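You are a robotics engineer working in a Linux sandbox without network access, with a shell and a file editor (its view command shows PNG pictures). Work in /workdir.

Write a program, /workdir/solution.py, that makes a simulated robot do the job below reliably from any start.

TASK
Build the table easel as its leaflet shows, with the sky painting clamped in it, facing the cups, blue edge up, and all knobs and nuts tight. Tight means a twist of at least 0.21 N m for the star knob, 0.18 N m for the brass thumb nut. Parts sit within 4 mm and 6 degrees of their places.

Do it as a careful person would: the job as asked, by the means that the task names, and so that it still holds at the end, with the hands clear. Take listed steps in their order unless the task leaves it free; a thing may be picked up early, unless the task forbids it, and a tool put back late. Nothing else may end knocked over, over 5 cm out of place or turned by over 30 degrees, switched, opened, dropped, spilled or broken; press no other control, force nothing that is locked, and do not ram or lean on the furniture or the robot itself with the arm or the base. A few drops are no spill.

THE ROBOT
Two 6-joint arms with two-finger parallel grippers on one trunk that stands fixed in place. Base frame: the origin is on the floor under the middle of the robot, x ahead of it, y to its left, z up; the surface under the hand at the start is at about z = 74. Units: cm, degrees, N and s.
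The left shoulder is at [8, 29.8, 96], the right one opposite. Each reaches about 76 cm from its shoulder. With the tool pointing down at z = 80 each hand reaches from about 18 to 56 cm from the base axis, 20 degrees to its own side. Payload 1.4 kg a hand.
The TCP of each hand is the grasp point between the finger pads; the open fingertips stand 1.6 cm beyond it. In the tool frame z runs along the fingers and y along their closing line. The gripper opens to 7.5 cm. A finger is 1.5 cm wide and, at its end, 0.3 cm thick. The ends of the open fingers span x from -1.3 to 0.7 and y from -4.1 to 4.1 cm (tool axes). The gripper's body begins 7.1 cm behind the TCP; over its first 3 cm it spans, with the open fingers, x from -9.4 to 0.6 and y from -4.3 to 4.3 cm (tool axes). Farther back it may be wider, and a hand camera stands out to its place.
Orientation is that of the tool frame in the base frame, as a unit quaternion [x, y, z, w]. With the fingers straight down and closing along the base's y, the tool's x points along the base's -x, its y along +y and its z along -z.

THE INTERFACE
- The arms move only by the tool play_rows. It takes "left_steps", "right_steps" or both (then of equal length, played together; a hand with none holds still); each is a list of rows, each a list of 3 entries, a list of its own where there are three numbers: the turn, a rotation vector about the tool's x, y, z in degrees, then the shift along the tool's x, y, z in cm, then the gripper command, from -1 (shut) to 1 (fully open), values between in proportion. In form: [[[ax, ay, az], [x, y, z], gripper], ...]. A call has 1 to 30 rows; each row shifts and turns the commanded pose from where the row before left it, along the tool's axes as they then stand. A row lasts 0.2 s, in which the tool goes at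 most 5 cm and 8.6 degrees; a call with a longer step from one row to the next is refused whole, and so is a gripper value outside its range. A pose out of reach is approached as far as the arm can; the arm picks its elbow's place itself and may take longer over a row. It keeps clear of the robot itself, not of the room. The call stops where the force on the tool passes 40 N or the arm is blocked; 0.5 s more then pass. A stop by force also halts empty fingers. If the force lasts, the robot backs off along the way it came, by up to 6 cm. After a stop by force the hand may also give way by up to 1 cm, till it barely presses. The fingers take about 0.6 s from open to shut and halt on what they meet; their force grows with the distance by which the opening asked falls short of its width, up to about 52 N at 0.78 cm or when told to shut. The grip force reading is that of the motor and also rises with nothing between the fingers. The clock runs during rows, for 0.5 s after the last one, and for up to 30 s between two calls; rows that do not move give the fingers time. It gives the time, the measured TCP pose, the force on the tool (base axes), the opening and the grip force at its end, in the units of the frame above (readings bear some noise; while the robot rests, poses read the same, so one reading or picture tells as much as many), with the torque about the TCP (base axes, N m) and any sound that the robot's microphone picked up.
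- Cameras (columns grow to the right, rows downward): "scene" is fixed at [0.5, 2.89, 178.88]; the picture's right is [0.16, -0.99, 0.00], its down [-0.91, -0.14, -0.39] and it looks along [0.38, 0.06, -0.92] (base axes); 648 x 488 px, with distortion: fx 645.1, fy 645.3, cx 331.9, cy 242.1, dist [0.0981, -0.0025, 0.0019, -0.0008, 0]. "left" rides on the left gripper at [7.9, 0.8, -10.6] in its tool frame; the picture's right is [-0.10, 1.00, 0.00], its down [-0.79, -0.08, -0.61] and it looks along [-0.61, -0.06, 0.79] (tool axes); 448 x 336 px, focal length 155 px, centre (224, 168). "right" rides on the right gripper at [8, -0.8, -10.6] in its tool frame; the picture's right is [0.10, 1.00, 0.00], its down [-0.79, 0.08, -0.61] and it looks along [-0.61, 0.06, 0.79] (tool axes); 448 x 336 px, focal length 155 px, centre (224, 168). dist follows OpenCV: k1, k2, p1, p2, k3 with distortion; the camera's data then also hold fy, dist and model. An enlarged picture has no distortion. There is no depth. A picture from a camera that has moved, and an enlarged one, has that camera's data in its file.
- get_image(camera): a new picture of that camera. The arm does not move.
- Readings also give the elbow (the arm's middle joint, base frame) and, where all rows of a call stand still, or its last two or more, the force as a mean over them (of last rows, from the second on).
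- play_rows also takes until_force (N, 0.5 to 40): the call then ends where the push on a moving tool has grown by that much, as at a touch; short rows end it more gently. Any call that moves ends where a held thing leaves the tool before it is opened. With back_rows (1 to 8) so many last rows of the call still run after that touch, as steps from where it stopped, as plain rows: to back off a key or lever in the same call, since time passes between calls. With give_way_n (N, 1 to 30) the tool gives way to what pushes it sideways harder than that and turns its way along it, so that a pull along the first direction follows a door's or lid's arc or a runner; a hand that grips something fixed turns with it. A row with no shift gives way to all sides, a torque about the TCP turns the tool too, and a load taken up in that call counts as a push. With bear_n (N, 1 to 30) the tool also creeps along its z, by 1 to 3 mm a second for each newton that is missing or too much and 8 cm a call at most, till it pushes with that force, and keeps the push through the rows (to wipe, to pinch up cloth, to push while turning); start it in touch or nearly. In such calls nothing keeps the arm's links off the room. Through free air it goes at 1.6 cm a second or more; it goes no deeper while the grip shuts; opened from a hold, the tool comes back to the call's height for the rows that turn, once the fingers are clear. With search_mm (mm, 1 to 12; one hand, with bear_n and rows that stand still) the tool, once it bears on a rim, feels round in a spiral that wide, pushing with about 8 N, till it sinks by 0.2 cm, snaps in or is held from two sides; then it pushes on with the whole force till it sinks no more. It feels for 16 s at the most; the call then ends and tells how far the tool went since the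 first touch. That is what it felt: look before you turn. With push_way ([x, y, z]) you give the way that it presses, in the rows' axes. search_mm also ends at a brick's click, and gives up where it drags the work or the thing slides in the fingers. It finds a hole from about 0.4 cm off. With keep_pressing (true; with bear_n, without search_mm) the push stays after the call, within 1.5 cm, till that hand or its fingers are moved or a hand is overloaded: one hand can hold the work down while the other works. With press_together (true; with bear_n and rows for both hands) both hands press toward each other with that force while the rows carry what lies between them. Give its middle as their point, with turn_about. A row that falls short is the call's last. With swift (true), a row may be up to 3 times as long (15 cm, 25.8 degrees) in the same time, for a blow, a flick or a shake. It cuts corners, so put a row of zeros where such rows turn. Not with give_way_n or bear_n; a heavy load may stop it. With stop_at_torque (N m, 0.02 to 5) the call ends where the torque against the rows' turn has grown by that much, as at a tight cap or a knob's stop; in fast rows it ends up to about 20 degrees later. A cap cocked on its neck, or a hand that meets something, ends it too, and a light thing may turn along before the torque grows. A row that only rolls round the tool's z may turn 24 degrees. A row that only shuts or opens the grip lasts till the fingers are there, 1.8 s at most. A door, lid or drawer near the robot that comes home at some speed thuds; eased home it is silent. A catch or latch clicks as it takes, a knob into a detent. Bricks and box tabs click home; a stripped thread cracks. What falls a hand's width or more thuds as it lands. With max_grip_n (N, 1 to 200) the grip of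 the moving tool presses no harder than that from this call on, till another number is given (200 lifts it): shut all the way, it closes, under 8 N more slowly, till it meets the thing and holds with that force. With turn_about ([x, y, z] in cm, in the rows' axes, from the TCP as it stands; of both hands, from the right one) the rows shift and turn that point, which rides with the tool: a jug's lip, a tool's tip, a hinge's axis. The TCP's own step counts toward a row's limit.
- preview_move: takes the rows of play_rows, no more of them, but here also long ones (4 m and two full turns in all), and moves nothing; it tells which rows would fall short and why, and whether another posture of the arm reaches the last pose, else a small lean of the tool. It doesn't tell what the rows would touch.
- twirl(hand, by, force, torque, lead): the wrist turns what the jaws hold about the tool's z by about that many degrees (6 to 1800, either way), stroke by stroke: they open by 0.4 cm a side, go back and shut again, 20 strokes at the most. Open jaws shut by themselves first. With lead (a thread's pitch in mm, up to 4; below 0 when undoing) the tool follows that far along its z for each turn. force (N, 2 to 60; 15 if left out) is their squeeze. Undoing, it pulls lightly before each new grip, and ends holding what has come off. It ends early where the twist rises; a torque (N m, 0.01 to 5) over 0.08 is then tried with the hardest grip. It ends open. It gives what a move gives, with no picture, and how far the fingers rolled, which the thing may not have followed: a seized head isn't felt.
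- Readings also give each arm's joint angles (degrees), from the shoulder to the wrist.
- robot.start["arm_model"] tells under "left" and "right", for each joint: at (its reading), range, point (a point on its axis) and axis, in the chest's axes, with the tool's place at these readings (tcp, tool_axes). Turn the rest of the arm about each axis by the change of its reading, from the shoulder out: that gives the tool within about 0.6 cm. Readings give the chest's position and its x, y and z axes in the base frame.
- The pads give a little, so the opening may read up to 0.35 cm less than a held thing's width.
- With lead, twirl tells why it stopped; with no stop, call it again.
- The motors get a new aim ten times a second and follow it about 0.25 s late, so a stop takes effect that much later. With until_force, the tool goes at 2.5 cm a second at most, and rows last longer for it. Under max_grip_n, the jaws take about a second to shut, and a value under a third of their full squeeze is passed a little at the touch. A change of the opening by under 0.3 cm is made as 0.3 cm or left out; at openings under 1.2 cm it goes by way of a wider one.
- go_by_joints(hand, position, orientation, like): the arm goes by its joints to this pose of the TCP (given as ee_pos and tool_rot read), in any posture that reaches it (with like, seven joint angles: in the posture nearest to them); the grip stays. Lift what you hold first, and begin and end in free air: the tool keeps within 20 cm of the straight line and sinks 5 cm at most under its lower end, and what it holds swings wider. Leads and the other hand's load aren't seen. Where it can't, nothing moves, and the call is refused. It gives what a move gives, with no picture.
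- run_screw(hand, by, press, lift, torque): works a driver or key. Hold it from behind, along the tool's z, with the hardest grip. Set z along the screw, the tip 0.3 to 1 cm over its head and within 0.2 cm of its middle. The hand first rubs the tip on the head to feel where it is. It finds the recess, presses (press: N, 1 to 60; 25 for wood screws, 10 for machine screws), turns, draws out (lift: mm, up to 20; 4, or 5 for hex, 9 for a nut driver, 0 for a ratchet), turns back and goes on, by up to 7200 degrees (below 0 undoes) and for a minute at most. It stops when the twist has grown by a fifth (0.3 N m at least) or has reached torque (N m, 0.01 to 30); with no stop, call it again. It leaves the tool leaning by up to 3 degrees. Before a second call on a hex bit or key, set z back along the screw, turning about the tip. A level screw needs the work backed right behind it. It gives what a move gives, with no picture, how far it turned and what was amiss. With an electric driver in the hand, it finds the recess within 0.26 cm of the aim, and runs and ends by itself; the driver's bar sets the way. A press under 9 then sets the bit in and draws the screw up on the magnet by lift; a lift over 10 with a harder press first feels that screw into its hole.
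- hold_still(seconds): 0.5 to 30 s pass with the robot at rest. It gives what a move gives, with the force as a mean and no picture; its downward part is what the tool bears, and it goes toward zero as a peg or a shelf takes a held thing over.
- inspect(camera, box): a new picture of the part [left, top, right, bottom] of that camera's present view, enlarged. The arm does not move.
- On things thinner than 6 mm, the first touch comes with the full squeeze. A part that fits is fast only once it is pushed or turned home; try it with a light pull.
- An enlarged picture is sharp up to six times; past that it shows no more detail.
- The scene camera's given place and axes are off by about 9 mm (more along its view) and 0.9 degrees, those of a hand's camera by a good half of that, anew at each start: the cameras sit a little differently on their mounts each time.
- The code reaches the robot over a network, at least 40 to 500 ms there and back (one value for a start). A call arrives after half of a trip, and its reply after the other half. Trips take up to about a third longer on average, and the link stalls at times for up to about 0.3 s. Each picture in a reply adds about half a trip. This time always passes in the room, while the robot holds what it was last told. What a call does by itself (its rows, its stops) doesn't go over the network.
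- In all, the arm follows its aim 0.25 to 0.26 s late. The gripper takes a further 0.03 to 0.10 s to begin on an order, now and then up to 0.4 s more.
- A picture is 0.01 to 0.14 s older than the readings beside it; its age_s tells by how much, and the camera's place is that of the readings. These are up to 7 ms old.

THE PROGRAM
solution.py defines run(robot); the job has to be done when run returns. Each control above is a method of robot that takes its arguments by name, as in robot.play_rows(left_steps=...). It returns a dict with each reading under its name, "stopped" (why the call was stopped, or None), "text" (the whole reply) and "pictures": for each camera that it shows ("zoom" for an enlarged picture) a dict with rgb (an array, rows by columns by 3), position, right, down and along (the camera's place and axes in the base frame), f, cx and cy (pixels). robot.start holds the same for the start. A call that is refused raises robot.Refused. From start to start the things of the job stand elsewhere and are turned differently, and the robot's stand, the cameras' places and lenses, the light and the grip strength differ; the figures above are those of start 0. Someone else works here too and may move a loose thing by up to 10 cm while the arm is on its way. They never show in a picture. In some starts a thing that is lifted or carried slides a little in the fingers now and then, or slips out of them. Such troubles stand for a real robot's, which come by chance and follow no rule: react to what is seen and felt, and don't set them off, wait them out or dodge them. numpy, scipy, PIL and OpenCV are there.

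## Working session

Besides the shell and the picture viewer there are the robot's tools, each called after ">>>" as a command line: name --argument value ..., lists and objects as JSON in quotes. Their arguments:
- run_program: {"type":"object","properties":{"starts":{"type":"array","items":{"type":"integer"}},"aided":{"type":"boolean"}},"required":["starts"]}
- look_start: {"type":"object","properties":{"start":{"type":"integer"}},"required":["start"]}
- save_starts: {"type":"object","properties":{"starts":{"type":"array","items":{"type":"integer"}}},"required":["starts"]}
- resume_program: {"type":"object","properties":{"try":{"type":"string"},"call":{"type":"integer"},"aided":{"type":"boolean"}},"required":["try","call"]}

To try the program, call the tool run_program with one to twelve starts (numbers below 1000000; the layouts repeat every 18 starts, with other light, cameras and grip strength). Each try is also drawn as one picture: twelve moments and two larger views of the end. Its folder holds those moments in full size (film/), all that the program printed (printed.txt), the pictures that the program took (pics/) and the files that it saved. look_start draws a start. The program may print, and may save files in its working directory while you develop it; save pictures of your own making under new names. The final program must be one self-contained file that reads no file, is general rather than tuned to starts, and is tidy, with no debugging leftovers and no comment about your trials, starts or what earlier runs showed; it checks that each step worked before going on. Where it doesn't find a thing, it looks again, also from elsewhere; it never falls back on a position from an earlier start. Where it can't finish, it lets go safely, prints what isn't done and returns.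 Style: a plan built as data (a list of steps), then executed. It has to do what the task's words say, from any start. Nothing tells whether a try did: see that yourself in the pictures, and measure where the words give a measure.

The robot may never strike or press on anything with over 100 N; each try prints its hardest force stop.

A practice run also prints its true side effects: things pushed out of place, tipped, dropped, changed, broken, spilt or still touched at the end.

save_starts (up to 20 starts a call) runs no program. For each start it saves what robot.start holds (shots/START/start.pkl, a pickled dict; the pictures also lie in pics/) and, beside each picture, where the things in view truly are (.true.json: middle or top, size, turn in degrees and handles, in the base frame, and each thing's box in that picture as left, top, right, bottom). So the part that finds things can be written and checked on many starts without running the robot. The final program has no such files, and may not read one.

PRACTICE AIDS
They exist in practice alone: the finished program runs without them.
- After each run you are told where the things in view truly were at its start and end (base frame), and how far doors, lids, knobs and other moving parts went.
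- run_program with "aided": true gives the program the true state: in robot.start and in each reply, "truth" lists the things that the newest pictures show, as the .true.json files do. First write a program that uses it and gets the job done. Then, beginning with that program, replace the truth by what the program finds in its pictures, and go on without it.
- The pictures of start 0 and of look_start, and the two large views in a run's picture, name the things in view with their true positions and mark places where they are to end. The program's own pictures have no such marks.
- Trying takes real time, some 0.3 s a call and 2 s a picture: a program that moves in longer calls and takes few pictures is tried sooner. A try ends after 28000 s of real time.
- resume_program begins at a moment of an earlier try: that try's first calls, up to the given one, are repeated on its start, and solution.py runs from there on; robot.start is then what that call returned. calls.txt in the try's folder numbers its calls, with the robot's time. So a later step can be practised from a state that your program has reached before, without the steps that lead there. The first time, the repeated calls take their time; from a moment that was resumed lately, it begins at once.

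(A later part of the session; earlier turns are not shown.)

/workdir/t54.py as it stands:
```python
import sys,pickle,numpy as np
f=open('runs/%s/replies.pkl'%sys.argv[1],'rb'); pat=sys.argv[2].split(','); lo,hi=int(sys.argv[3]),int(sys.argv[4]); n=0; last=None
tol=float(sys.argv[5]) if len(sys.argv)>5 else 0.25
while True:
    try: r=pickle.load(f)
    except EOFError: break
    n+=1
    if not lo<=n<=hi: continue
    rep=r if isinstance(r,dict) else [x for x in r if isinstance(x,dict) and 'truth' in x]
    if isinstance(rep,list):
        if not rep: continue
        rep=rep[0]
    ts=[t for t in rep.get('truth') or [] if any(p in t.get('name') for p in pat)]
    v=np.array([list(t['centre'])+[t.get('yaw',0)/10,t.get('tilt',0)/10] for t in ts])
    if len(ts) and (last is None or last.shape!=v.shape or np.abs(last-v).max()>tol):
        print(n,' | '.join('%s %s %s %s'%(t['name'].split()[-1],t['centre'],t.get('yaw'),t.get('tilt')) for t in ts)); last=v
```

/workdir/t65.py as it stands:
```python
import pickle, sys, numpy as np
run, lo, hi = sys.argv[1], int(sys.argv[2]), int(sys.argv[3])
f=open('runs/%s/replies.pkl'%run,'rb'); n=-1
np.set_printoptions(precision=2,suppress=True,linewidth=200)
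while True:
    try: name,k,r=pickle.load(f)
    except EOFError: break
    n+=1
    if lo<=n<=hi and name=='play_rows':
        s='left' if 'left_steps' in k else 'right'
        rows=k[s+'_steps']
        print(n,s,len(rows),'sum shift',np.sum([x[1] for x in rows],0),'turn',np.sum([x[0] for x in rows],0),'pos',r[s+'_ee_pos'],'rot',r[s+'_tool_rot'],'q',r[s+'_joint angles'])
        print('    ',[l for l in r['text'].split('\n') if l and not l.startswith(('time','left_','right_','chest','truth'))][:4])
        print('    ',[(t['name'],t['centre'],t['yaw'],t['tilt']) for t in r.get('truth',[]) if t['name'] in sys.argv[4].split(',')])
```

```bash
cd /workdir; grep -v study runs/045_start187/log.txt | awk '{split($2,a,"#"); if (a[2]>=690 && a[2]<=740) print}' | cut -c1-200 | head -60; grep -v study runs/045_start191/log.txt | awk '{split($2,a,"#"); if (a[2]>=30 && a[2]<=85) print}' | cut -c1-200 | head -60;  python t54.py 045_start191 "foot beam" 20 90 0.15
```

```text
1383 #690   play l 1 {'max_grip_n': 200} [44.32  3.14 86.92] F [0.9, -0.8, 1.7] M [0.04, -0.02, -0.01] gap 1.75 
1385 #691   play l 7  [44.3   3.26 91.01] F [0.5, 0.7, -4.5] M [0.07, -0.02, -0.03] gap 1.75 
1385 #692 seek upright 0.35 1.0
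1385 #692 lifted [-0.12  0.02 -0.07] [-0.1  0.3  0.2]
1394 #693   play l 30  [ 44.77  11.03 125.41] F [-1.3, -0.1, -3.6] M [0.09, 0.0, 0.07] gap 1.75 
1401 #694   play l 30  [ 29.77  70.98 123.13] F [-0.9, 6.4, 3.1] M [-0.02, 0.17, -0.02] gap 1.75 
1408 #695   play l 30  [ 27.69  18.62 119.27] F [0.3, -1.7, 0.1] M [0.13, 0.03, 0.09] gap 1.75 
1411 #696   play l 13  [28.44 21.49 98.29] F [1.4, 0.9, 0.8] M [0.06, 0.14, -0.07] gap 1.75 
1411 #698 seen 2.67 [-0.51 -2.84  2.67] [-0.4  0.6  0.1] [34.45 15.89 74.  ] [  0.    0.  -48.5]
1415 #699   play l 14  [30.48 23.01 98.38] F [-1.0, 0.5, -1.4] M [0.07, 0.11, 0.0] gap 1.75 
1418 #700   play l 10  [30.67 22.91 98.57] F [-0.3, -0.4, -0.7] M [0.07, 0.07, 0.01] gap 1.75 
1418 #702 seen 2.93 [-0.04 -0.08  2.93] [0.  0.1 0.1] [34.49 15.91 74.  ] [  0.    0.  -48.5]
1418 #702 align [ 0.05 -0.07  0.02] [-0.1  0.1 -0. ]
1421 #703   play l 10  [30.78 22.98 97.81] F [0.1, -0.2, 0.0] M [0.09, 0.12, 0.04] gap 1.75 
1421 #705 seen 2.13 [-0.03 -0.02  2.13] [-0.1  0.2 -0.1] [34.5  15.92 74.  ] [  0.    0.  -48.5]
1421 #705 align [-0.02  0.03  0.  ] [ 0.1  0.2 -0. ]
1425 #706   play l 12  [30.8  22.94 96.53] F [-1.3, 0.0, -3.0] M [0.08, 0.07, -0.02] gap 1.75 
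1425 #706 entry [0. 0.] 1.0 0.9052405639141341 [0.09 0.03 0.91] [ 0.  -0.1  0.1]
1425 #708 seen 0.87 [0.04 0.06 0.87] [-0. -0. -0.] [34.45 15.87 74.  ] [  0.    0.  -48.5]
1428 #709   play l 8  [30.79 22.96 95.55] F [1.4, 1.1, 2.6] M [0.18, 0.16, -0.04] gap 1.75 
1428 #709 down -0.2 [ 0.09  0.11 -0.07] [ 0.1 -0.3  0.1]
1428 #711 seen 0.01 [0.15 0.08 0.01] [ 0.2 -0.5 -0. ] [34.45 15.88 74.  ] [  0.    0.  -48.5]
1430 #712   play l 1  [30.98 22.92 95.7 ] F [0.5, 0.6, 0.9] M [0.06, 0.01, -0.01] gap 3.04 
1432 #713   play l 7  [31.43 22.88 99.79] F [0.5, -0.7, -1.1] M [0.05, -0.03, 0.03] gap 3.04 
1432 #715 seated painting [ 0.16  0.06 -0.11] [ 2.5  0.1 -0.7] 0.8758620689655172 0.8098591549295775 [([34.6, 15.9, 77.5], -49.0, 0), ([35.7, 16.8, 90.5], -49.0, 2)]
1432 #715 STEP 16 mount top clamp cpu 205 real 1540
1432 #715 choose clamp 3.6 left 11
1435 #716   play l 5  [ 31.05  23.56 102.39] F [-1.5, -0.6, -2.6] M [0.07, -0.08, 0.01] gap 3.04 
1436 #717   play l 1  [ 31.05  23.52 102.36] F [-0.8, 0.4, -1.8] M [0.02, -0.01, 0.05] gap 6.96 
1443 #718   play l 30  [ 55.15 -12.35  81.01] F [2.8, -2.1, 0.0] M [0.05, -0.03, -0.03] gap 6.96 
1444 #719   play l 1  [ 54.86 -11.94  79.57] F [-2.2, 1.7, 0.9] M [0.06, -0.01, 0.0] gap 6.96 
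1444 #720 TROUBLE mount a pose is out of the left arm's reach
1444 #720 shift clamp right 2 [ 33. -12.  74.] [  0.   0. -30.]
1452 #721   play l 30  [ 55.65  40.57 138.79] F [0.1, -0.8, -1.1] M [0.06, 0.04, 0.08] gap 6.96 
1457 #722   play l 23  [  8.99  58.46 107.07] F [-0.8, -2.9, -2.8] M [0.02, -0.02, -0.01] gap 6.96 
1458 #723   play r 1  [  6.44 -60.24 107.78] F [0.3, 1.3, -1.1] M [0.01, 0.0, 0.0] gap 7.03 
1465 #724   play r 30  [ 55.57 -12.24 102.38] F [0.7, -0.5, 1.4] M [-0.01, 0.03, 0.03] gap 7.03 
1468 #725   play r 12  [ 56.9  -18.17  80.53] F [-6.4, -2.6, -1.0] M [-0.04, 0.01, -0.01] gap 7.03 
1472 #727   play r 14  [ 56.79 -18.02  78.19] F [4.7, 1.3, -0.3] M [0.01, 0.03, -0.01] gap 7.03 
1475 #728   play r 10  [ 56.77 -17.89  78.12] F [1.7, 0.6, 1.0] M [0.01, 0.01, -0.01] gap 7.03 
1475 #729 align [ 0.03  0.05 -0.04] [ 0.  -0.  -0.1]
1478 #730   play r 15  [ 56.89 -17.81  75.89] F [-5.5, -2.1, 0.5] M [-0.02, -0.01, -0.05] gap 7.03 
1481 #731   play r 10  [ 56.65 -18.02  75.56] F [1.3, -0.8, 0.4] M [-0.01, 0.0, 0.0] gap 7.03 
1484 #732   play r 10  [ 56.53 -18.01  75.51] F [-4.6, -1.1, -0.1] M [-0.03, -0.02, -0.01] gap 7.03 
1485 #733   play r 1 {'max_grip_n': 200} [ 56.59 -17.96  75.65] F [6.4, 2.7, 1.9] M [0.17, 0.16, -0.06] gap 5.74 
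1487 #734   play r 7  [ 56.62 -18.07  79.91] F [-0.1, -1.3, -3.1] M [0.0, -0.03, 0.01] gap 5.74 
1487 #735 lifted [-0.02  0.02  0.11] [ 0.4 -0.1  0. ]
1493 #736   play r 26  [ 32.25 -12.01  80.15] F [0.0, 0.4, 0.0] M [0.03, 0.02, 0.0] gap 5.74 
1497 #737   play r 15  [ 32.36 -12.02  76.6 ] F [-1.3, -2.3, -0.5] M [0.04, 0.0, 0.01] gap 5.74 
1497 #738 align [ 0.04 -0.11 -0.1 ] [-0.3  0.1  0.1]
1499 #739   play r 8  [ 32.53 -12.04  75.51] F [1.6, -0.5, 3.4] M [0.19, 0.19, 0.01] gap 5.74 
1500 #740   play r 1  [ 32.54 -12.04  75.52] F [0.1, -0.1, 0.1] M [-0.04, -0.01, 0.03] gap 6.96 
  74 #30   play r 28  [  6.11 -61.51 108.  ] F [0.8, -1.9, 2.9] M [0.04, 0.04, -0.02] gap 7.51 
  74 #30 find base 1.08 [30.03  7.04 74.  ] [  0.    0.  -88.5]
  74 #30 find beam 1.15 [18.12 13.27 74.  ] [ 0.  0. 92.]
  74 #30 find ledge 1.02 [29.74 43.25 74.  ] [  -0.    -0.  -167.2]
  74 #30 find clamp 1.13 [ 35.78 -17.28  74.  ] [  0.    0.  -80.9]
  74 #30 find upright 1.14 [21.29 35.3  74.9 ] [-69.1  69.6 -69.6]
  74 #30 find upright 1.19 [17.54 28.03 74.9 ] [-69.2  69.4 -69.4]
  74 #30 find rail 1.06 [ 18.3  -11.75  74.  ] [ 0.   0.  83.5]
  74 #30 find painting 1.17 [ 47.75 -16.8   74.8 ] [  0.    0.  -75.5]
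  74 #30 find cup 0.95 [ 18.59 -25.84  74.  ] [ 0.  0. -0.]
  74 #30 find cup 0.87 [ 28.88 -30.4   74.  ] [ 0.  0. -0.]
  74 #30 find knob 0.95 [42.06  4.34 74.  ] [ 0.  0. -0.]
  74 #30 find knob 0.94 [50.75  1.98 74.  ] [ 0.  0. -0.]
  74 #30 find nut 1.05 [53.99 21.96 74.  ] [0. 0. 0.]
  74 #30 find nut 1.02 [ 23.74 -13.72  74.  ] [ 0.  0. -0.]
  74 #30 find peg 1.04 [44.3  10.86 74.  ] [ 0.  0. -0.]
  74 #30 find peg 1.01 [53.92 12.65 74.  ] [0. 0. 0.]
  74 #30 STEP 1 mount foot beam cpu 58 real 241
  74 #30 choose beam 14.5 left 5
 105 #31   play l 1  [  4.88  62.16 108.85] F [0.6, 0.4, 0.1] M [0.0, -0.01, -0.01] gap 7.51 
 110 #32   play l 21  [19.19 21.42 82.69] F [0.7, -0.6, -0.3] M [0.02, 0.02, 0.0] gap 7.51 
 110 #32 watch 1.28 [12.12  7.31 92.16] [-157.2   65.1   27.7] [  2.06 -22.28  21.46]
 116 #33   play r 30  [21.88  5.28 93.55] F [-0.2, 0.8, 1.8] M [-0.09, 0.04, -0.06] gap 7.51 
 118 #34   play r 4  [12.12  8.44 92.25] F [0.1, -2.6, -0.5] M [-0.01, 0.0, 0.0] gap 7.51 
 122 #38   play l 15  [18.24 21.07 79.84] F [-0.4, -0.4, 1.0] M [-0.02, -0.01, 0.01] gap 7.51 
 125 #39   play l 10  [18.31 21.32 79.84] F [0.3, -0.1, 1.0] M [0.01, 0.0, 0.05] gap 7.51 
 125 #41 align [ 0.03 -0.03 -0.07] [ 0.1 -0.2  0.5]
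 128 #42   play l 12  [17.94 21.14 78.92] F [10.0, 6.4, 27.0] M [-0.77, -0.18, 0.37] gap 7.45 
 129 #43   play l 1 {'max_grip_n': 200} [17.17 21.02 78.96] F [2.7, 2.4, 13.9] M [-0.34, 0.08, 0.02] gap 5.27 
 130 #44   play l 1  [16.92 21.4  78.98] F [2.5, 5.0, 14.8] M [-0.39, -0.04, 0.14] gap 7.45 
 132 #45   play l 6  [21.   21.52 78.88] F [-2.6, -0.6, 1.6] M [-0.05, -0.01, 0.01] gap 7.45 
 132 #45 TROUBLE mount the fingers did not close on the beam
 132 #45 choose beam 23.4 left 6
 135 #46   play l 5  [20.96 21.51 81.26] F [1.0, -0.1, -1.7] M [-0.03, -0.01, -0.02] gap 7.45 
 141 #47   play r 30  [ 14.81 -61.28 105.95] F [-0.3, -1.4, -0.3] M [0.02, -0.04, 0.05] gap 7.51 
 143 #48   play r 4  [  5.44 -61.41 107.61] F [-0.1, -0.2, -1.0] M [0.01, -0.05, -0.04] gap 7.51 
 144 #49   play l 1  [21.   21.5  81.27] F [-0.3, -0.2, -1.7] M [-0.03, 0.0, 0.02] gap 7.45 
 144 #50   play l 1  [19.34 21.59 82.76] F [2.9, -0.5, -1.4] M [0.01, -0.04, -0.04] gap 7.45 
 144 #50 watch 1.29 [12.18  7.26 92.21] [-157.2   65.1   27.7] [  2.06 -22.28  21.45]
 151 #51   play r 30  [21.63  5.08 93.53] F [-0.4, -1.8, 0.5] M [-0.04, 0.01, -0.01] gap 7.51 
 152 #52   play r 4  [12.23  8.55 92.28] F [1.1, 3.4, 1.1] M [-0.06, -0.02, -0.03] gap 7.51 
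 152 #55 seek beam 0.12121212121212122 0.9681159420289855
 152 #55 TROUBLE mount the beam is not where it was
 160 #58   play l 21  [  4.3   62.08 108.64] F [0.8, 2.8, 0.9] M [0.02, 0.02, 0.07] gap 7.45 
 166 #59   play r 30  [ 15.02 -60.92 106.78] F [-0.7, 2.6, -3.3] M [-0.04, -0.04, 0.06] gap 7.51 
 168 #60   play r 4  [  5.57 -61.17 107.97] F [-0.7, -1.1, 0.6] M [-0.05, -0.03, 0.03] gap 7.51 
 168 #66 again beam 0.98 [17.6 12.  74. ] [ 0.   0.  93.5] [17.61 11.93 74.  ] [ 0.   0.  93.3]
 168 #66 choose beam 25.9 right 11
 173 #67   play r 1  [  5.57 -61.17 107.99] F [0.1, -2.0, -0.3] M [-0.02, -0.03, 0.06] gap 7.51 
 180 #68   play r 30  [20.2   3.62 92.17] F [-3.3, -4.8, -1.0] M [0.01, -0.09, 0.0] gap 7.51 
 182 #69   play r 5  [20.3   3.58 83.58] F [0.8, 0.2, 1.4] M [-0.03, 0.01, 0.0] gap 7.51 
 182 #69 watch 1.36 [ 8.94 15.64 92.43] [145.6  84.  -25.7] [-3.74 22.02 21.5 ]
 189 #70   play l 30  [ 8.06 13.96 93.18] F [-0.3, 0.4, 1.4] M [-0.01, -0.02, 0.07] gap 7.45 
 189 #71   play l 1  [ 7.33 14.07 92.84] F [1.1, -2.5, 1.6] M [0.02, -0.02, -0.01] gap 7.45 
 194 #75   play r 15  [19.23  3.6  80.42] F [0.7, 0.7, -1.6] M [-0.02, 0.01, 0.0] gap 7.51 
 196 #76   play r 10  [18.8   3.59 80.17] F [-1.8, -1.5, 0.8] M [-0.02, 0.02, 0.01] gap 7.51 
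 196 #78 align [-0.09  0.03 -0.06] [-0.1  0.1  0.2]
 200 #79   play r 12  [17.97  3.29 79.03] F [2.4, 2.6, 2.5] M [0.11, -0.05, -0.03] gap 7.48 
 201 #80   play r 1 {'max_grip_n': 200} [17.98  3.42 79.01] F [0.8, -0.7, 3.0] M [0.28, -0.01, -0.13] gap 6.05 
 202 #81   play r 1 {'max_grip_n': 200} [17.98  3.42 79.01] F [1.4, 0.1, 2.4] M [0.15, -0.02, -0.09] gap 6.05 
20 beam [18.1, 13.2, 75.8] -88.0 0
44 beam [17.5, 12.4, 75.8] -85.0 0
45 beam [17.3, 11.9, 75.8] -85.0 0
46 beam [17.6, 12.0, 75.8] -86.0 0
81 beam [17.7, 11.8, 75.8] -86.0 0
83 beam [19.8, 11.8, 76.0] -86.0 1
84 beam [20.0, 11.6, 79.9] -86.0 2
88 beam [18.0, 8.9, 106.4] 9.0 54
89 beam [33.2, 7.7, 84.0] 91.0 3
```

```bash
cd /workdir; cat src/j_grasp.py; grep study runs/045_start191/log.txt | awk '{split($2,a,"#"); if (a[2]>=34 && a[2]<=80) print}' | cut -c1-200; python t65.py 045_start191 38 43 "foot beam" | cut -c1-300;  python t65.py 045_start191 75 80 "foot beam" | cut -c1-300
```

```text
# ---------------------------------------------------------------- choosing how to hold a part

class Grasp:
    """The tool in a part's axes, the part's width between the pads, the opening to come with, and a cost."""

    def __init__(self, pose, width, opening, cost):
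        self.pose, self.width, self.opening, self.cost = pose, width, opening, cost

    def but_at(self, pose):
        return Grasp(pose, self.width, self.opening, self.cost)


def pinch(point, pitch, level, depth=0.7):
    """The tool with the point between its pads, depth beyond the TCP, raised or lowered till the fingers reach the level."""
    G = tool_at(point, 0, pitch) @ shift(-0.1, 0, -depth)
    return shift(z=level - apply(G, FINGERS[1].corners)[:, 2].min()) @ G


def across(width, opening, places, level, pitches, extra=0):
    """Grasps across a part that lies along x, from both of its ends' sides; the first place and pitch are the best."""
    return [Grasp(turn(Z, yaw) @ pinch((x, 0, 0), pitch, level), width, opening,
                  extra + abs(x - places[0]) / 4 + abs(pitch - pitches[0]) / 30)
            for yaw in (0, 180) for x in places for pitch in pitches]


def about(width, opening, level, pitches, extra=0):
    """Grasps of a round part; the first pitch is the best."""
    return [Grasp(pinch((0, 0, 0), pitch, level), width, opening, extra + abs(pitch - pitches[0]) / 20) for pitch in pitches]


def moved(T, grasps):
    return [held.but_at(T @ held.pose) for held in grasps]


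def turns(step):
    return np.array([turn(Z, angle) for angle in range(0, 360, step)])


ROUND, TWO_WAYS, ONE_WAY = turns(15), turns(180), turns(360)
LAID = turn(X, 90) @ turn(Z, 90)
BY_SOCKET = [Grasp(shift(x=k * 8.97) @ turn(Z, 90) @ pinch((0.02, 0, 0), pitch, BEAM - 0.8 - pitch / 60, 1.4), 6.07, 7.5, 3 - pitch / 5)
             for k in (-1, 1) for pitch in (-10, -14, -18, -24)]
Handling = collections.namedtuple("Handling", "turns squeeze grasps")
HANDLING = {
    "base": Handling(ONE_WAY, 200, moved(shift(0, STUD_Y, BOARD), across(4, 5.6, (0,), 0.6, (0, 15, -15, 30)))),
    "beam": Handling(TWO_WAYS, 200, across(4, 5.0, (0,), 1.4, (0, 15, 30, -15))[:4] + BY_SOCKET),
    "knob": Handling(ROUND, 200, about(3.05, 4.4, 0.25, (0, 15, 30, 45, -15))),
    "upright": Handling(TWO_WAYS, 200, [Grasp(LAID @ pinch((z, 0, 0), pitch, -0.55), 1.8, 2.6, abs(z - 9) / 3 + abs(pitch + 20) / 15)
                                       for z in (9, 11, 13) for pitch in (-30, -20, -12, 0)]),
    "peg": Handling(ROUND, 200, about(1.4, 2.8, 3.05, (-30, -42, -20, -10, 0, 15, 30, 45))
                    + moved(LAID @ turn(Z, 180), across(1.4, 2.8, (-3.9,), -0.5, (46, 35, 20, 0, -20), 4)[:5])),
    "ledge": Handling(ONE_WAY, 200, across(5.6, 6.8, (-8.9,), 0.2, (47, 43, 51)) + across(5.6, 6.8, (0, -4), 0.3, (0, 20, -20))),
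    "painting": Handling(ONE_WAY, 200, across(1.8, 3.4, (0, -4), 11.2, (20, 32, 45)) + across(1.8, 3.4, (-7.5,), 11.0, (45, 60, 75), 2)),
    "clamp": Handling(ONE_WAY, 200, across(5.8, 7.0, (0, -3, -5.5, 3), 0.3, (15, 0, 30, 45))),
    "rail": Handling(TWO_WAYS, 200, across(2.4, 3.8, (0, -2.5, 2.5, -5, 5), 0.2, (15, 0, 30, 45))[:20]),
    "nut": Handling(ROUND, 200, about(2.6, 4.0, 0.3, (25, 35, 45, 12, 0, -15))),
    "cup": Handling(ROUND, 25, about(4.2, 5.8, 1.6, (30, 42, 50, 15, 0, -15, -30))),
}
NUDGE, YIELDING = 0.9, ("beam", "upright", "ledge", "clamp", "rail", "knob", "nut", "cup")
LIFT = np.array([shift(z=height) for height in (4.5, 2, 0)])


def over(part, height):
    """The offset from which a hand comes down on a part: at a slant, close to the robot's stand."""
    return shift(0.3 * height * (part.bounds()[0][0] < FRONT + 1.5), 0, height)


def overhang(part):
    """How far a part has to slide out from under the stand before it can be lifted."""
    return max(0.0, FRONT + 0.6 - part.bounds()[0][0])


class Option(collections.namedtuple("Option", "cost arm grasp pose")):
    """A part at a pose, held by an arm with a grasp."""

    def room(self, obstacles):
        qs = [self.arm.joints_for(lift @ self.pose @ self.grasp.pose, 1) for lift in LIFT[::2]]
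        return self.arm.room(qs, self.grasp.opening, obstacles, floor=0, own=False)


def strain(arm, tools):
    """How hard runs of tool poses (along the last axis but two) are on the arm; infinite where it can't do them."""
    q = inverse(arm.side, tools)
    lens = (tools @ arm.camera.local[:, 3])[..., :3]
    barred = (STAND.distance(lens.reshape(-1, 3)).reshape(lens.shape[:-1]) < 1.5) | (lens[..., 2] < TABLE + 1.2)
    least = np.where(barred, -1, slack(q)).min(-1)
    beneath = ((lens[..., 0] < FRONT + 2.5) & (lens[..., 2] < 82)).any(-1)
    return np.where(least < 0, np.inf, np.maximum(0, 30 - least) ** 2 / 120 + np.abs(q[..., -1, 4:]) @ (1 / 90, 1 / 200) + 8 * beneath)


def ease(arm, held, kind, poses, offsets):
    """The cost of this grasp for each of the part's poses and each of its like turns, obstacles aside."""
    tools = offsets @ (poses[..., None, :, :] @ HANDLING[kind].turns @ held.pose)[..., None, :, :]
    lowest = tools[..., 2, :] @ np.array([(x, y, z, 1) for x, _, z in TIPS for y in both(held.opening / 2)]).T
    return np.where(lowest.min((-1, -2)) < TABLE - 0.1, np.inf, strain(arm, tools))


def only_nudges(arm, qs, gap, obstacles):
    """Whether the fingertips go free, so that their sloping backs at most edge a loose part aside."""
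    firm = [body for body in obstacles if body.parent or body.kind not in YIELDING]
    tips = np.vstack([cloud[cloud[:, 2] > 0.8] + (0, way * gap / 2, 0) for way, cloud in FINGER_CLOUDS.items()])
    tips = np.vstack([apply(arm.tool_of(links(arm.side, q)), tips) for q in qs])
    return clearance(tips, obstacles, floor=0) > 0.15 and arm.room(qs, gap, firm, floor=TABLE - 0.6) > 0


def screened(eye, point, obstacles):
    """Whether a part hides what lies round the point from the eye."""
    point = point + 1.2 * unit(eye - point)
    near = [body for body in obstacles if body.kind in HANDLING and np.linalg.norm(body.T[:3, 3] - point) < 25]
    return any(body.shape.hides(apply(inv(body.T), eye), apply(inv(body.T), [point]), -0.3)[0] for body in near)


def best_turn(arm, held, kind, T, offsets, obstacles):
    """The best of the like turns of a part at T for this grasp, with the hand going through the offsets."""
    best, costs = Option(math.inf, arm, held, None), ease(arm, held, kind, T, offsets)
    for k in np.argsort(costs):
        if costs[k] >= best.cost:
            break
        qs = [arm.joints_for(offset @ T @ HANDLING[kind].turns[k] @ held.pose, 1) for offset in offsets]
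        if slack(np.array(qs)).min() < 2:
            continue
        room = arm.room(qs[-1:], held.opening, obstacles, floor=TABLE - 0.6)
        if room > -NUDGE:
            room = min(room, arm.room(qs[:-1], held.opening, obstacles, floor=TABLE - 0.6))
        cost = costs[k] + 4 * max(0, 0.7 - room) + (22 * max(0, 1 - arm.room(qs[::len(qs) - 1], held.opening, [], floor=0)) ** 2 if room < 1 else 0)
        if cost < best.cost and HANDLING[kind].turns is ROUND:
            eye = (offsets[-2] @ T @ ROUND[k] @ held.pose @ arm.camera.local)[:3, 3]
            cost += 6 * screened(eye, apply(T, (0, 0, SHAPES[kind].corners[:, 2].max())), obstacles)
        if cost < best.cost and (room > 0 or room > -NUDGE and only_nudges(arm, qs, held.opening, obstacles)):
            best = Option(cost, arm, held, T @ HANDLING[kind].turns[k])
    return best


def options(arms, kind, T, offsets, obstacles, skew=0):
    """For each arm and grasp that can serve, the best way to hold a part at T; skew: once it is turned so about the grasp."""
    found = (best_turn(arm, held, kind, T @ turn(Z, skew, held.pose[:3, 3]), offsets, obstacles) for arm in arms
             for held in HANDLING[kind].grasps + [arm.grasp] * (arm.load is not None and arm.load.kind == kind))
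    return {(option.arm, option.grasp): option for option in found if option.pose is not None}


def best_pair(picks, puts):
    """The cost, pick and put of the best grasp that serves at both ends."""
    pairs = [(picks[key].cost + puts[key].cost + key[1].cost, picks[key], puts[key]) for key in picks if key in puts]
    return min(pairs, key=lambda pair: pair[0], default=(math.inf, None, None))


FINGERTIP = Grasp(np.eye(4), 0, 0, 0)
TIPS = np.array([(0.68, 0, 1.55), (-0.35, 0, 1.4)])
TOUCHES = np.array([tool_at((0, 0, 0), yaw, pitch) @ turn(Z, roll) for pitch in (0, 12, 25, 33, 40, 46, 52, 60, 70)
                    for yaw in range(0, 360, 15 if pitch else 360) for roll in range(0, 360, 30 if pitch else 15)])


def hover(T, normal):
    return shift(*(1.5 * normal)) @ T @ shift(z=-2)


def best_touch(arms, points, normal, moves, obstacles, part=None, dent=0.4):
    """The option for setting shut fingertips on one of these points and going through the moves, denting no part deeper."""
    tips = TIPS @ TOUCHES[:, :3, :3].transpose(0, 2, 1)
    tips = tips[np.arange(len(tips)), (tips @ normal).argmin(1)]
    tools = np.array([shift(*(point - tip)) @ R for point in points for R, tip in zip(TOUCHES, tips)])
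    slants = np.degrees(np.arccos(np.clip(-tools[:, :3, 2] @ normal, -1, 1)))
    runs = np.stack([hover(tools, normal)] + [shift(*move) @ tools for move in moves] + [hover(shift(*moves[-1]) @ tools, normal)], 1)
    costs = np.array([strain(arm, runs) + np.where(slants < 66, slants / 15, np.inf) for arm in arms])
    rough = np.vstack([HAND_SHAPE.corners[:8], FINGERS[-1].corners[8:], FINGERS[1].corners[8:]])
    for k in np.flatnonzero(np.isfinite(costs).any(0)):
        if clearance(np.vstack([apply(T, rough) for T in runs[k, 1:-1]]), obstacles) < 0.4:
            costs[:, k] = np.inf
    for i, k in np.argwhere(np.isfinite(costs))[np.argsort(costs[np.isfinite(costs)])][:400]:
        arm = arms[i]
        qs = np.array([arm.joints_for(T, 1) for T in runs[k]])
        if slack(qs).min() > 1.5 and arm.room(qs, 0, obstacles) > 0.2:
            if part is None or arm.room([arm.joints_for(shift(*(dent * normal)) @ tools[k])], 0, [part]) > 0:
                return Option(costs[i, k], arm, FINGERTIP, tools[k])
    return None
 118 #35   study 61 base 0.79/118 beam 1.00/163 upright 0.87/68 robot 1.00/49 robot 1.00/48
 118 #37   study 62 base 0.84/391 beam 0.99/362 ledge 0.96/260 clamp 0.94/98 upright 0.81/54 upright 0.97/143 rail 0.97/32 painting 0.81/89 nut 0.85/13 robot 0.82/68 robot 0.99/82
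 125 #41   study 63 base 0.84/413 beam 1.00/283 ledge 1.00/228 clamp 0.96/89 upright 0.86/35 upright 0.77/26 painting 0.76/70 knob 0.86/14 robot 0.94/48 robot 1.00/57
 152 #53   study 64 base 0.79/116 beam 0.20/164 upright 0.93/60 robot 1.00/49 robot 1.00/48
 152 #55   study 65 base 0.84/398 beam 0.14/392 ledge 0.96/276 clamp 0.90/94 upright 0.77/47 upright 0.97/173 rail 0.89/57 painting 0.78/80 nut 1.00/9 robot 0.89/70 robot 0.99/85
 152 #55   study 66 base 0.84/398 beam 0.97/342 ledge 0.96/276 clamp 0.90/94 upright 0.77/47 upright 0.94/179 rail 0.89/57 painting 0.75/80 nut 1.00/9 robot 0.87/70 robot 0.99/85
 152 #57   study 67 base 0.88/341 beam 0.97/252 ledge 0.96/276 clamp 0.93/94 upright 0.78/46 upright 0.93/136 rail 0.89/57 painting 0.75/80 nut 1.00/9
 168 #66   study 68 base 0.82/1354 beam 0.77/494 ledge 0.84/845 clamp 0.98/634 upright 0.97/695 upright 0.96/1090 rail 0.83/406 painting 0.94/857 cup 0.68/146 cup 0.71/112 knob 0.75/165 knob 0.84/159 
 189 #72   study 69 base 0.91/91 beam 1.00/68 rail 0.95/37 cup 0.89/19 cup 0.73/15 robot 1.00/48 robot 1.00/49
 189 #74   study 70 base 0.94/262 beam 0.98/254 ledge 0.99/80 clamp 0.98/109 upright 0.88/185 upright 0.88/182 rail 0.96/221 painting 0.76/58 cup 0.81/47 cup 0.81/26 nut 0.79/14 nut 0.83/42 robot 0.97
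 196 #78   study 71 base 0.95/221 beam 0.98/248 ledge 0.96/24 clamp 0.91/120 upright 0.91/149 upright 0.88/207 rail 0.87/237 painting 0.67/61 cup 0.82/33 cup 0.82/39 nut 0.90/48 robot 0.99/96 robot 0.
38 left 15 sum shift [0.64 0.1  2.88] turn [ 0.   -0.04  0.02] pos [18.24, 21.07, 79.84] rot [-0.048, 0.994, -0.021, -0.099] q [21.2, 9.7, 0.0, 144.7, 35.2, 83.2, 26.2]
     ["left joints allow a turn about the tool's z of: [20.0, 0.0]"]
     [('foot beam', [18.1, 13.2, 75.8], -88.0, 0)]
39 left 10 sum shift [ 0.02  0.21 -0.14] turn [-0.18  0.1  -0.32] pos [18.31, 21.32, 79.84] rot [-0.049, 0.994, -0.02, -0.099] q [20.6, 9.5, 0.0, 144.7, 35.2, 83.4, 25.7]
     ["left joints allow a turn about the tool's z of: [20.0, -10.0]"]
     [('foot beam', [18.1, 13.2, 75.8], -88.0, 0)]
42 left 12 sum shift [0.27 0.   1.26] turn [-0.06  0.15 -0.39] pos [17.94, 21.14, 78.92] rot [-0.05, 0.993, -0.025, -0.107] q [20.6, 11.9, 0.0, 145.6, 32.6, 82.5, 25.8]
     ["left joints allow a turn about the tool's z of: [20.0, 0.0]"]
     [('foot beam', [18.1, 13.2, 75.8], -88.0, 0)]
43 left 1 sum shift [0. 0. 0.] turn [0. 0. 0.] pos [17.17, 21.02, 78.96] rot [-0.05, 0.991, -0.028, -0.121] q [21.1, 12.2, 0.0, 146.1, 33.2, 81.5, 26.0]
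     ["left joints allow a turn about the tool's z of: [20.0, -10.0]"]
     [('foot beam', [17.5, 12.4, 75.8], -85.0, 0)]
75 right 15 sum shift [-0.19 -0.15  2.87] turn [-0.13 -0.34  0.44] pos [19.23, 3.6, 80.42] rot [-0.06, 0.976, 0.008, -0.207] q [55.1, 48.5, 0.0, 84.9, 61.2, 70.9, 45.5]
     ["right joints allow a turn about the tool's z of: [30.0, -10.0]"]
     [('foot beam', [17.6, 12.0, 75.8], -86.0, 0)]
76 right 10 sum shift [ 0.37 -0.11  0.33] turn [ 0.25 -0.03 -0.37] pos [18.8, 3.59, 80.17] rot [-0.062, 0.976, 0.007, -0.206] q [55.6, 48.3, 0.0, 85.9, 60.3, 71.0, 45.9]
     ["right joints allow a turn about the tool's z of: [20.0, -10.0]"]
     [('foot beam', [17.6, 12.0, 75.8], -86.0, 0)]
79 right 12 sum shift [ 0.01 -0.14  1.24] turn [ 0.09 -0.08 -0.17] pos [17.97, 3.29, 79.03] rot [-0.064, 0.975, 0.007, -0.212] q [56.2, 48.9, 0.0, 88.2, 57.9, 70.3, 46.0]
     ["right joints allow a turn about the tool's z of: [20.0, -10.0]"]
     [('foot beam', [17.6, 12.0, 75.8], -86.0, 0)]
80 right 1 sum shift [0. 0. 0.] turn [0. 0. 0.] pos [17.98, 3.42, 79.01] rot [-0.065, 0.975, 0.009, -0.212] q [56.2, 48.9, 0.0, 88.2, 57.6, 70.2, 46.0]
     ["right joints allow a turn about the tool's z of: [30.0, -10.0]"]
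     [('foot beam', [17.7, 11.8, 75.8], -86.0, 0)]
```

```bash
cd /workdir; for d in runs/04[2-5]_start*; do grep -v study $d/log.txt | grep -B1 "max_grip_n" | grep -v "^--" | paste - - | awk '$0 ~ /gap (6\.0|5\.[0-9]|6\.[1-9])[0-9]* *$/' | grep "gap 7\.[3-5]" | head -3 | cut -c1-110 | sed "s|^|$d |"; done
```

```text
runs/042_start144  137 #35   play l 14  [18.28  6.91 78.94] F [0.1, 0.3, 9.2] M [0.25, -0.22, -0.05] gap 7.5 	 139 #36   play l 
runs/042_start155  144 #42   play l 14  [17.46 21.06 78.52] F [1.2, -0.6, 10.9] M [-0.24, -0.11, 0.01] gap 7.5 left hand out of 
runs/043_start174  107 #29   play l 14  [21.82 25.72 78.71] F [1.8, 0.2, 4.3] M [-0.22, -0.05, 0.05] gap 7.5 	 109 #30   play l 
runs/043_start176  228 #78   play l 14  [19.43 18.99 78.55] F [0.1, 0.4, 9.3] M [-0.23, -0.17, 0.0] gap 7.5 	 230 #79   play l 1
runs/045_start180  136 #37   play l 12  [18.3   6.83 79.  ] F [-1.3, 1.9, 3.5] M [0.07, -0.1, -0.02] gap 7.5 	 137 #38   play l 
runs/045_start187  125 #39   play l 12  [17.98 13.34 79.28] F [0.8, -1.1, 6.6] M [0.23, -0.17, -0.06] gap 7.49 	 126 #40   play 
runs/045_start191  128 #42   play l 12  [17.94 21.14 78.92] F [10.0, 6.4, 27.0] M [-0.77, -0.18, 0.37] gap 7.45 	 129 #43   play
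runs/045_start191  200 #79   play r 12  [17.97  3.29 79.03] F [2.4, 2.6, 2.5] M [0.11, -0.05, -0.03] gap 7.48 	 201 #80   play r
```

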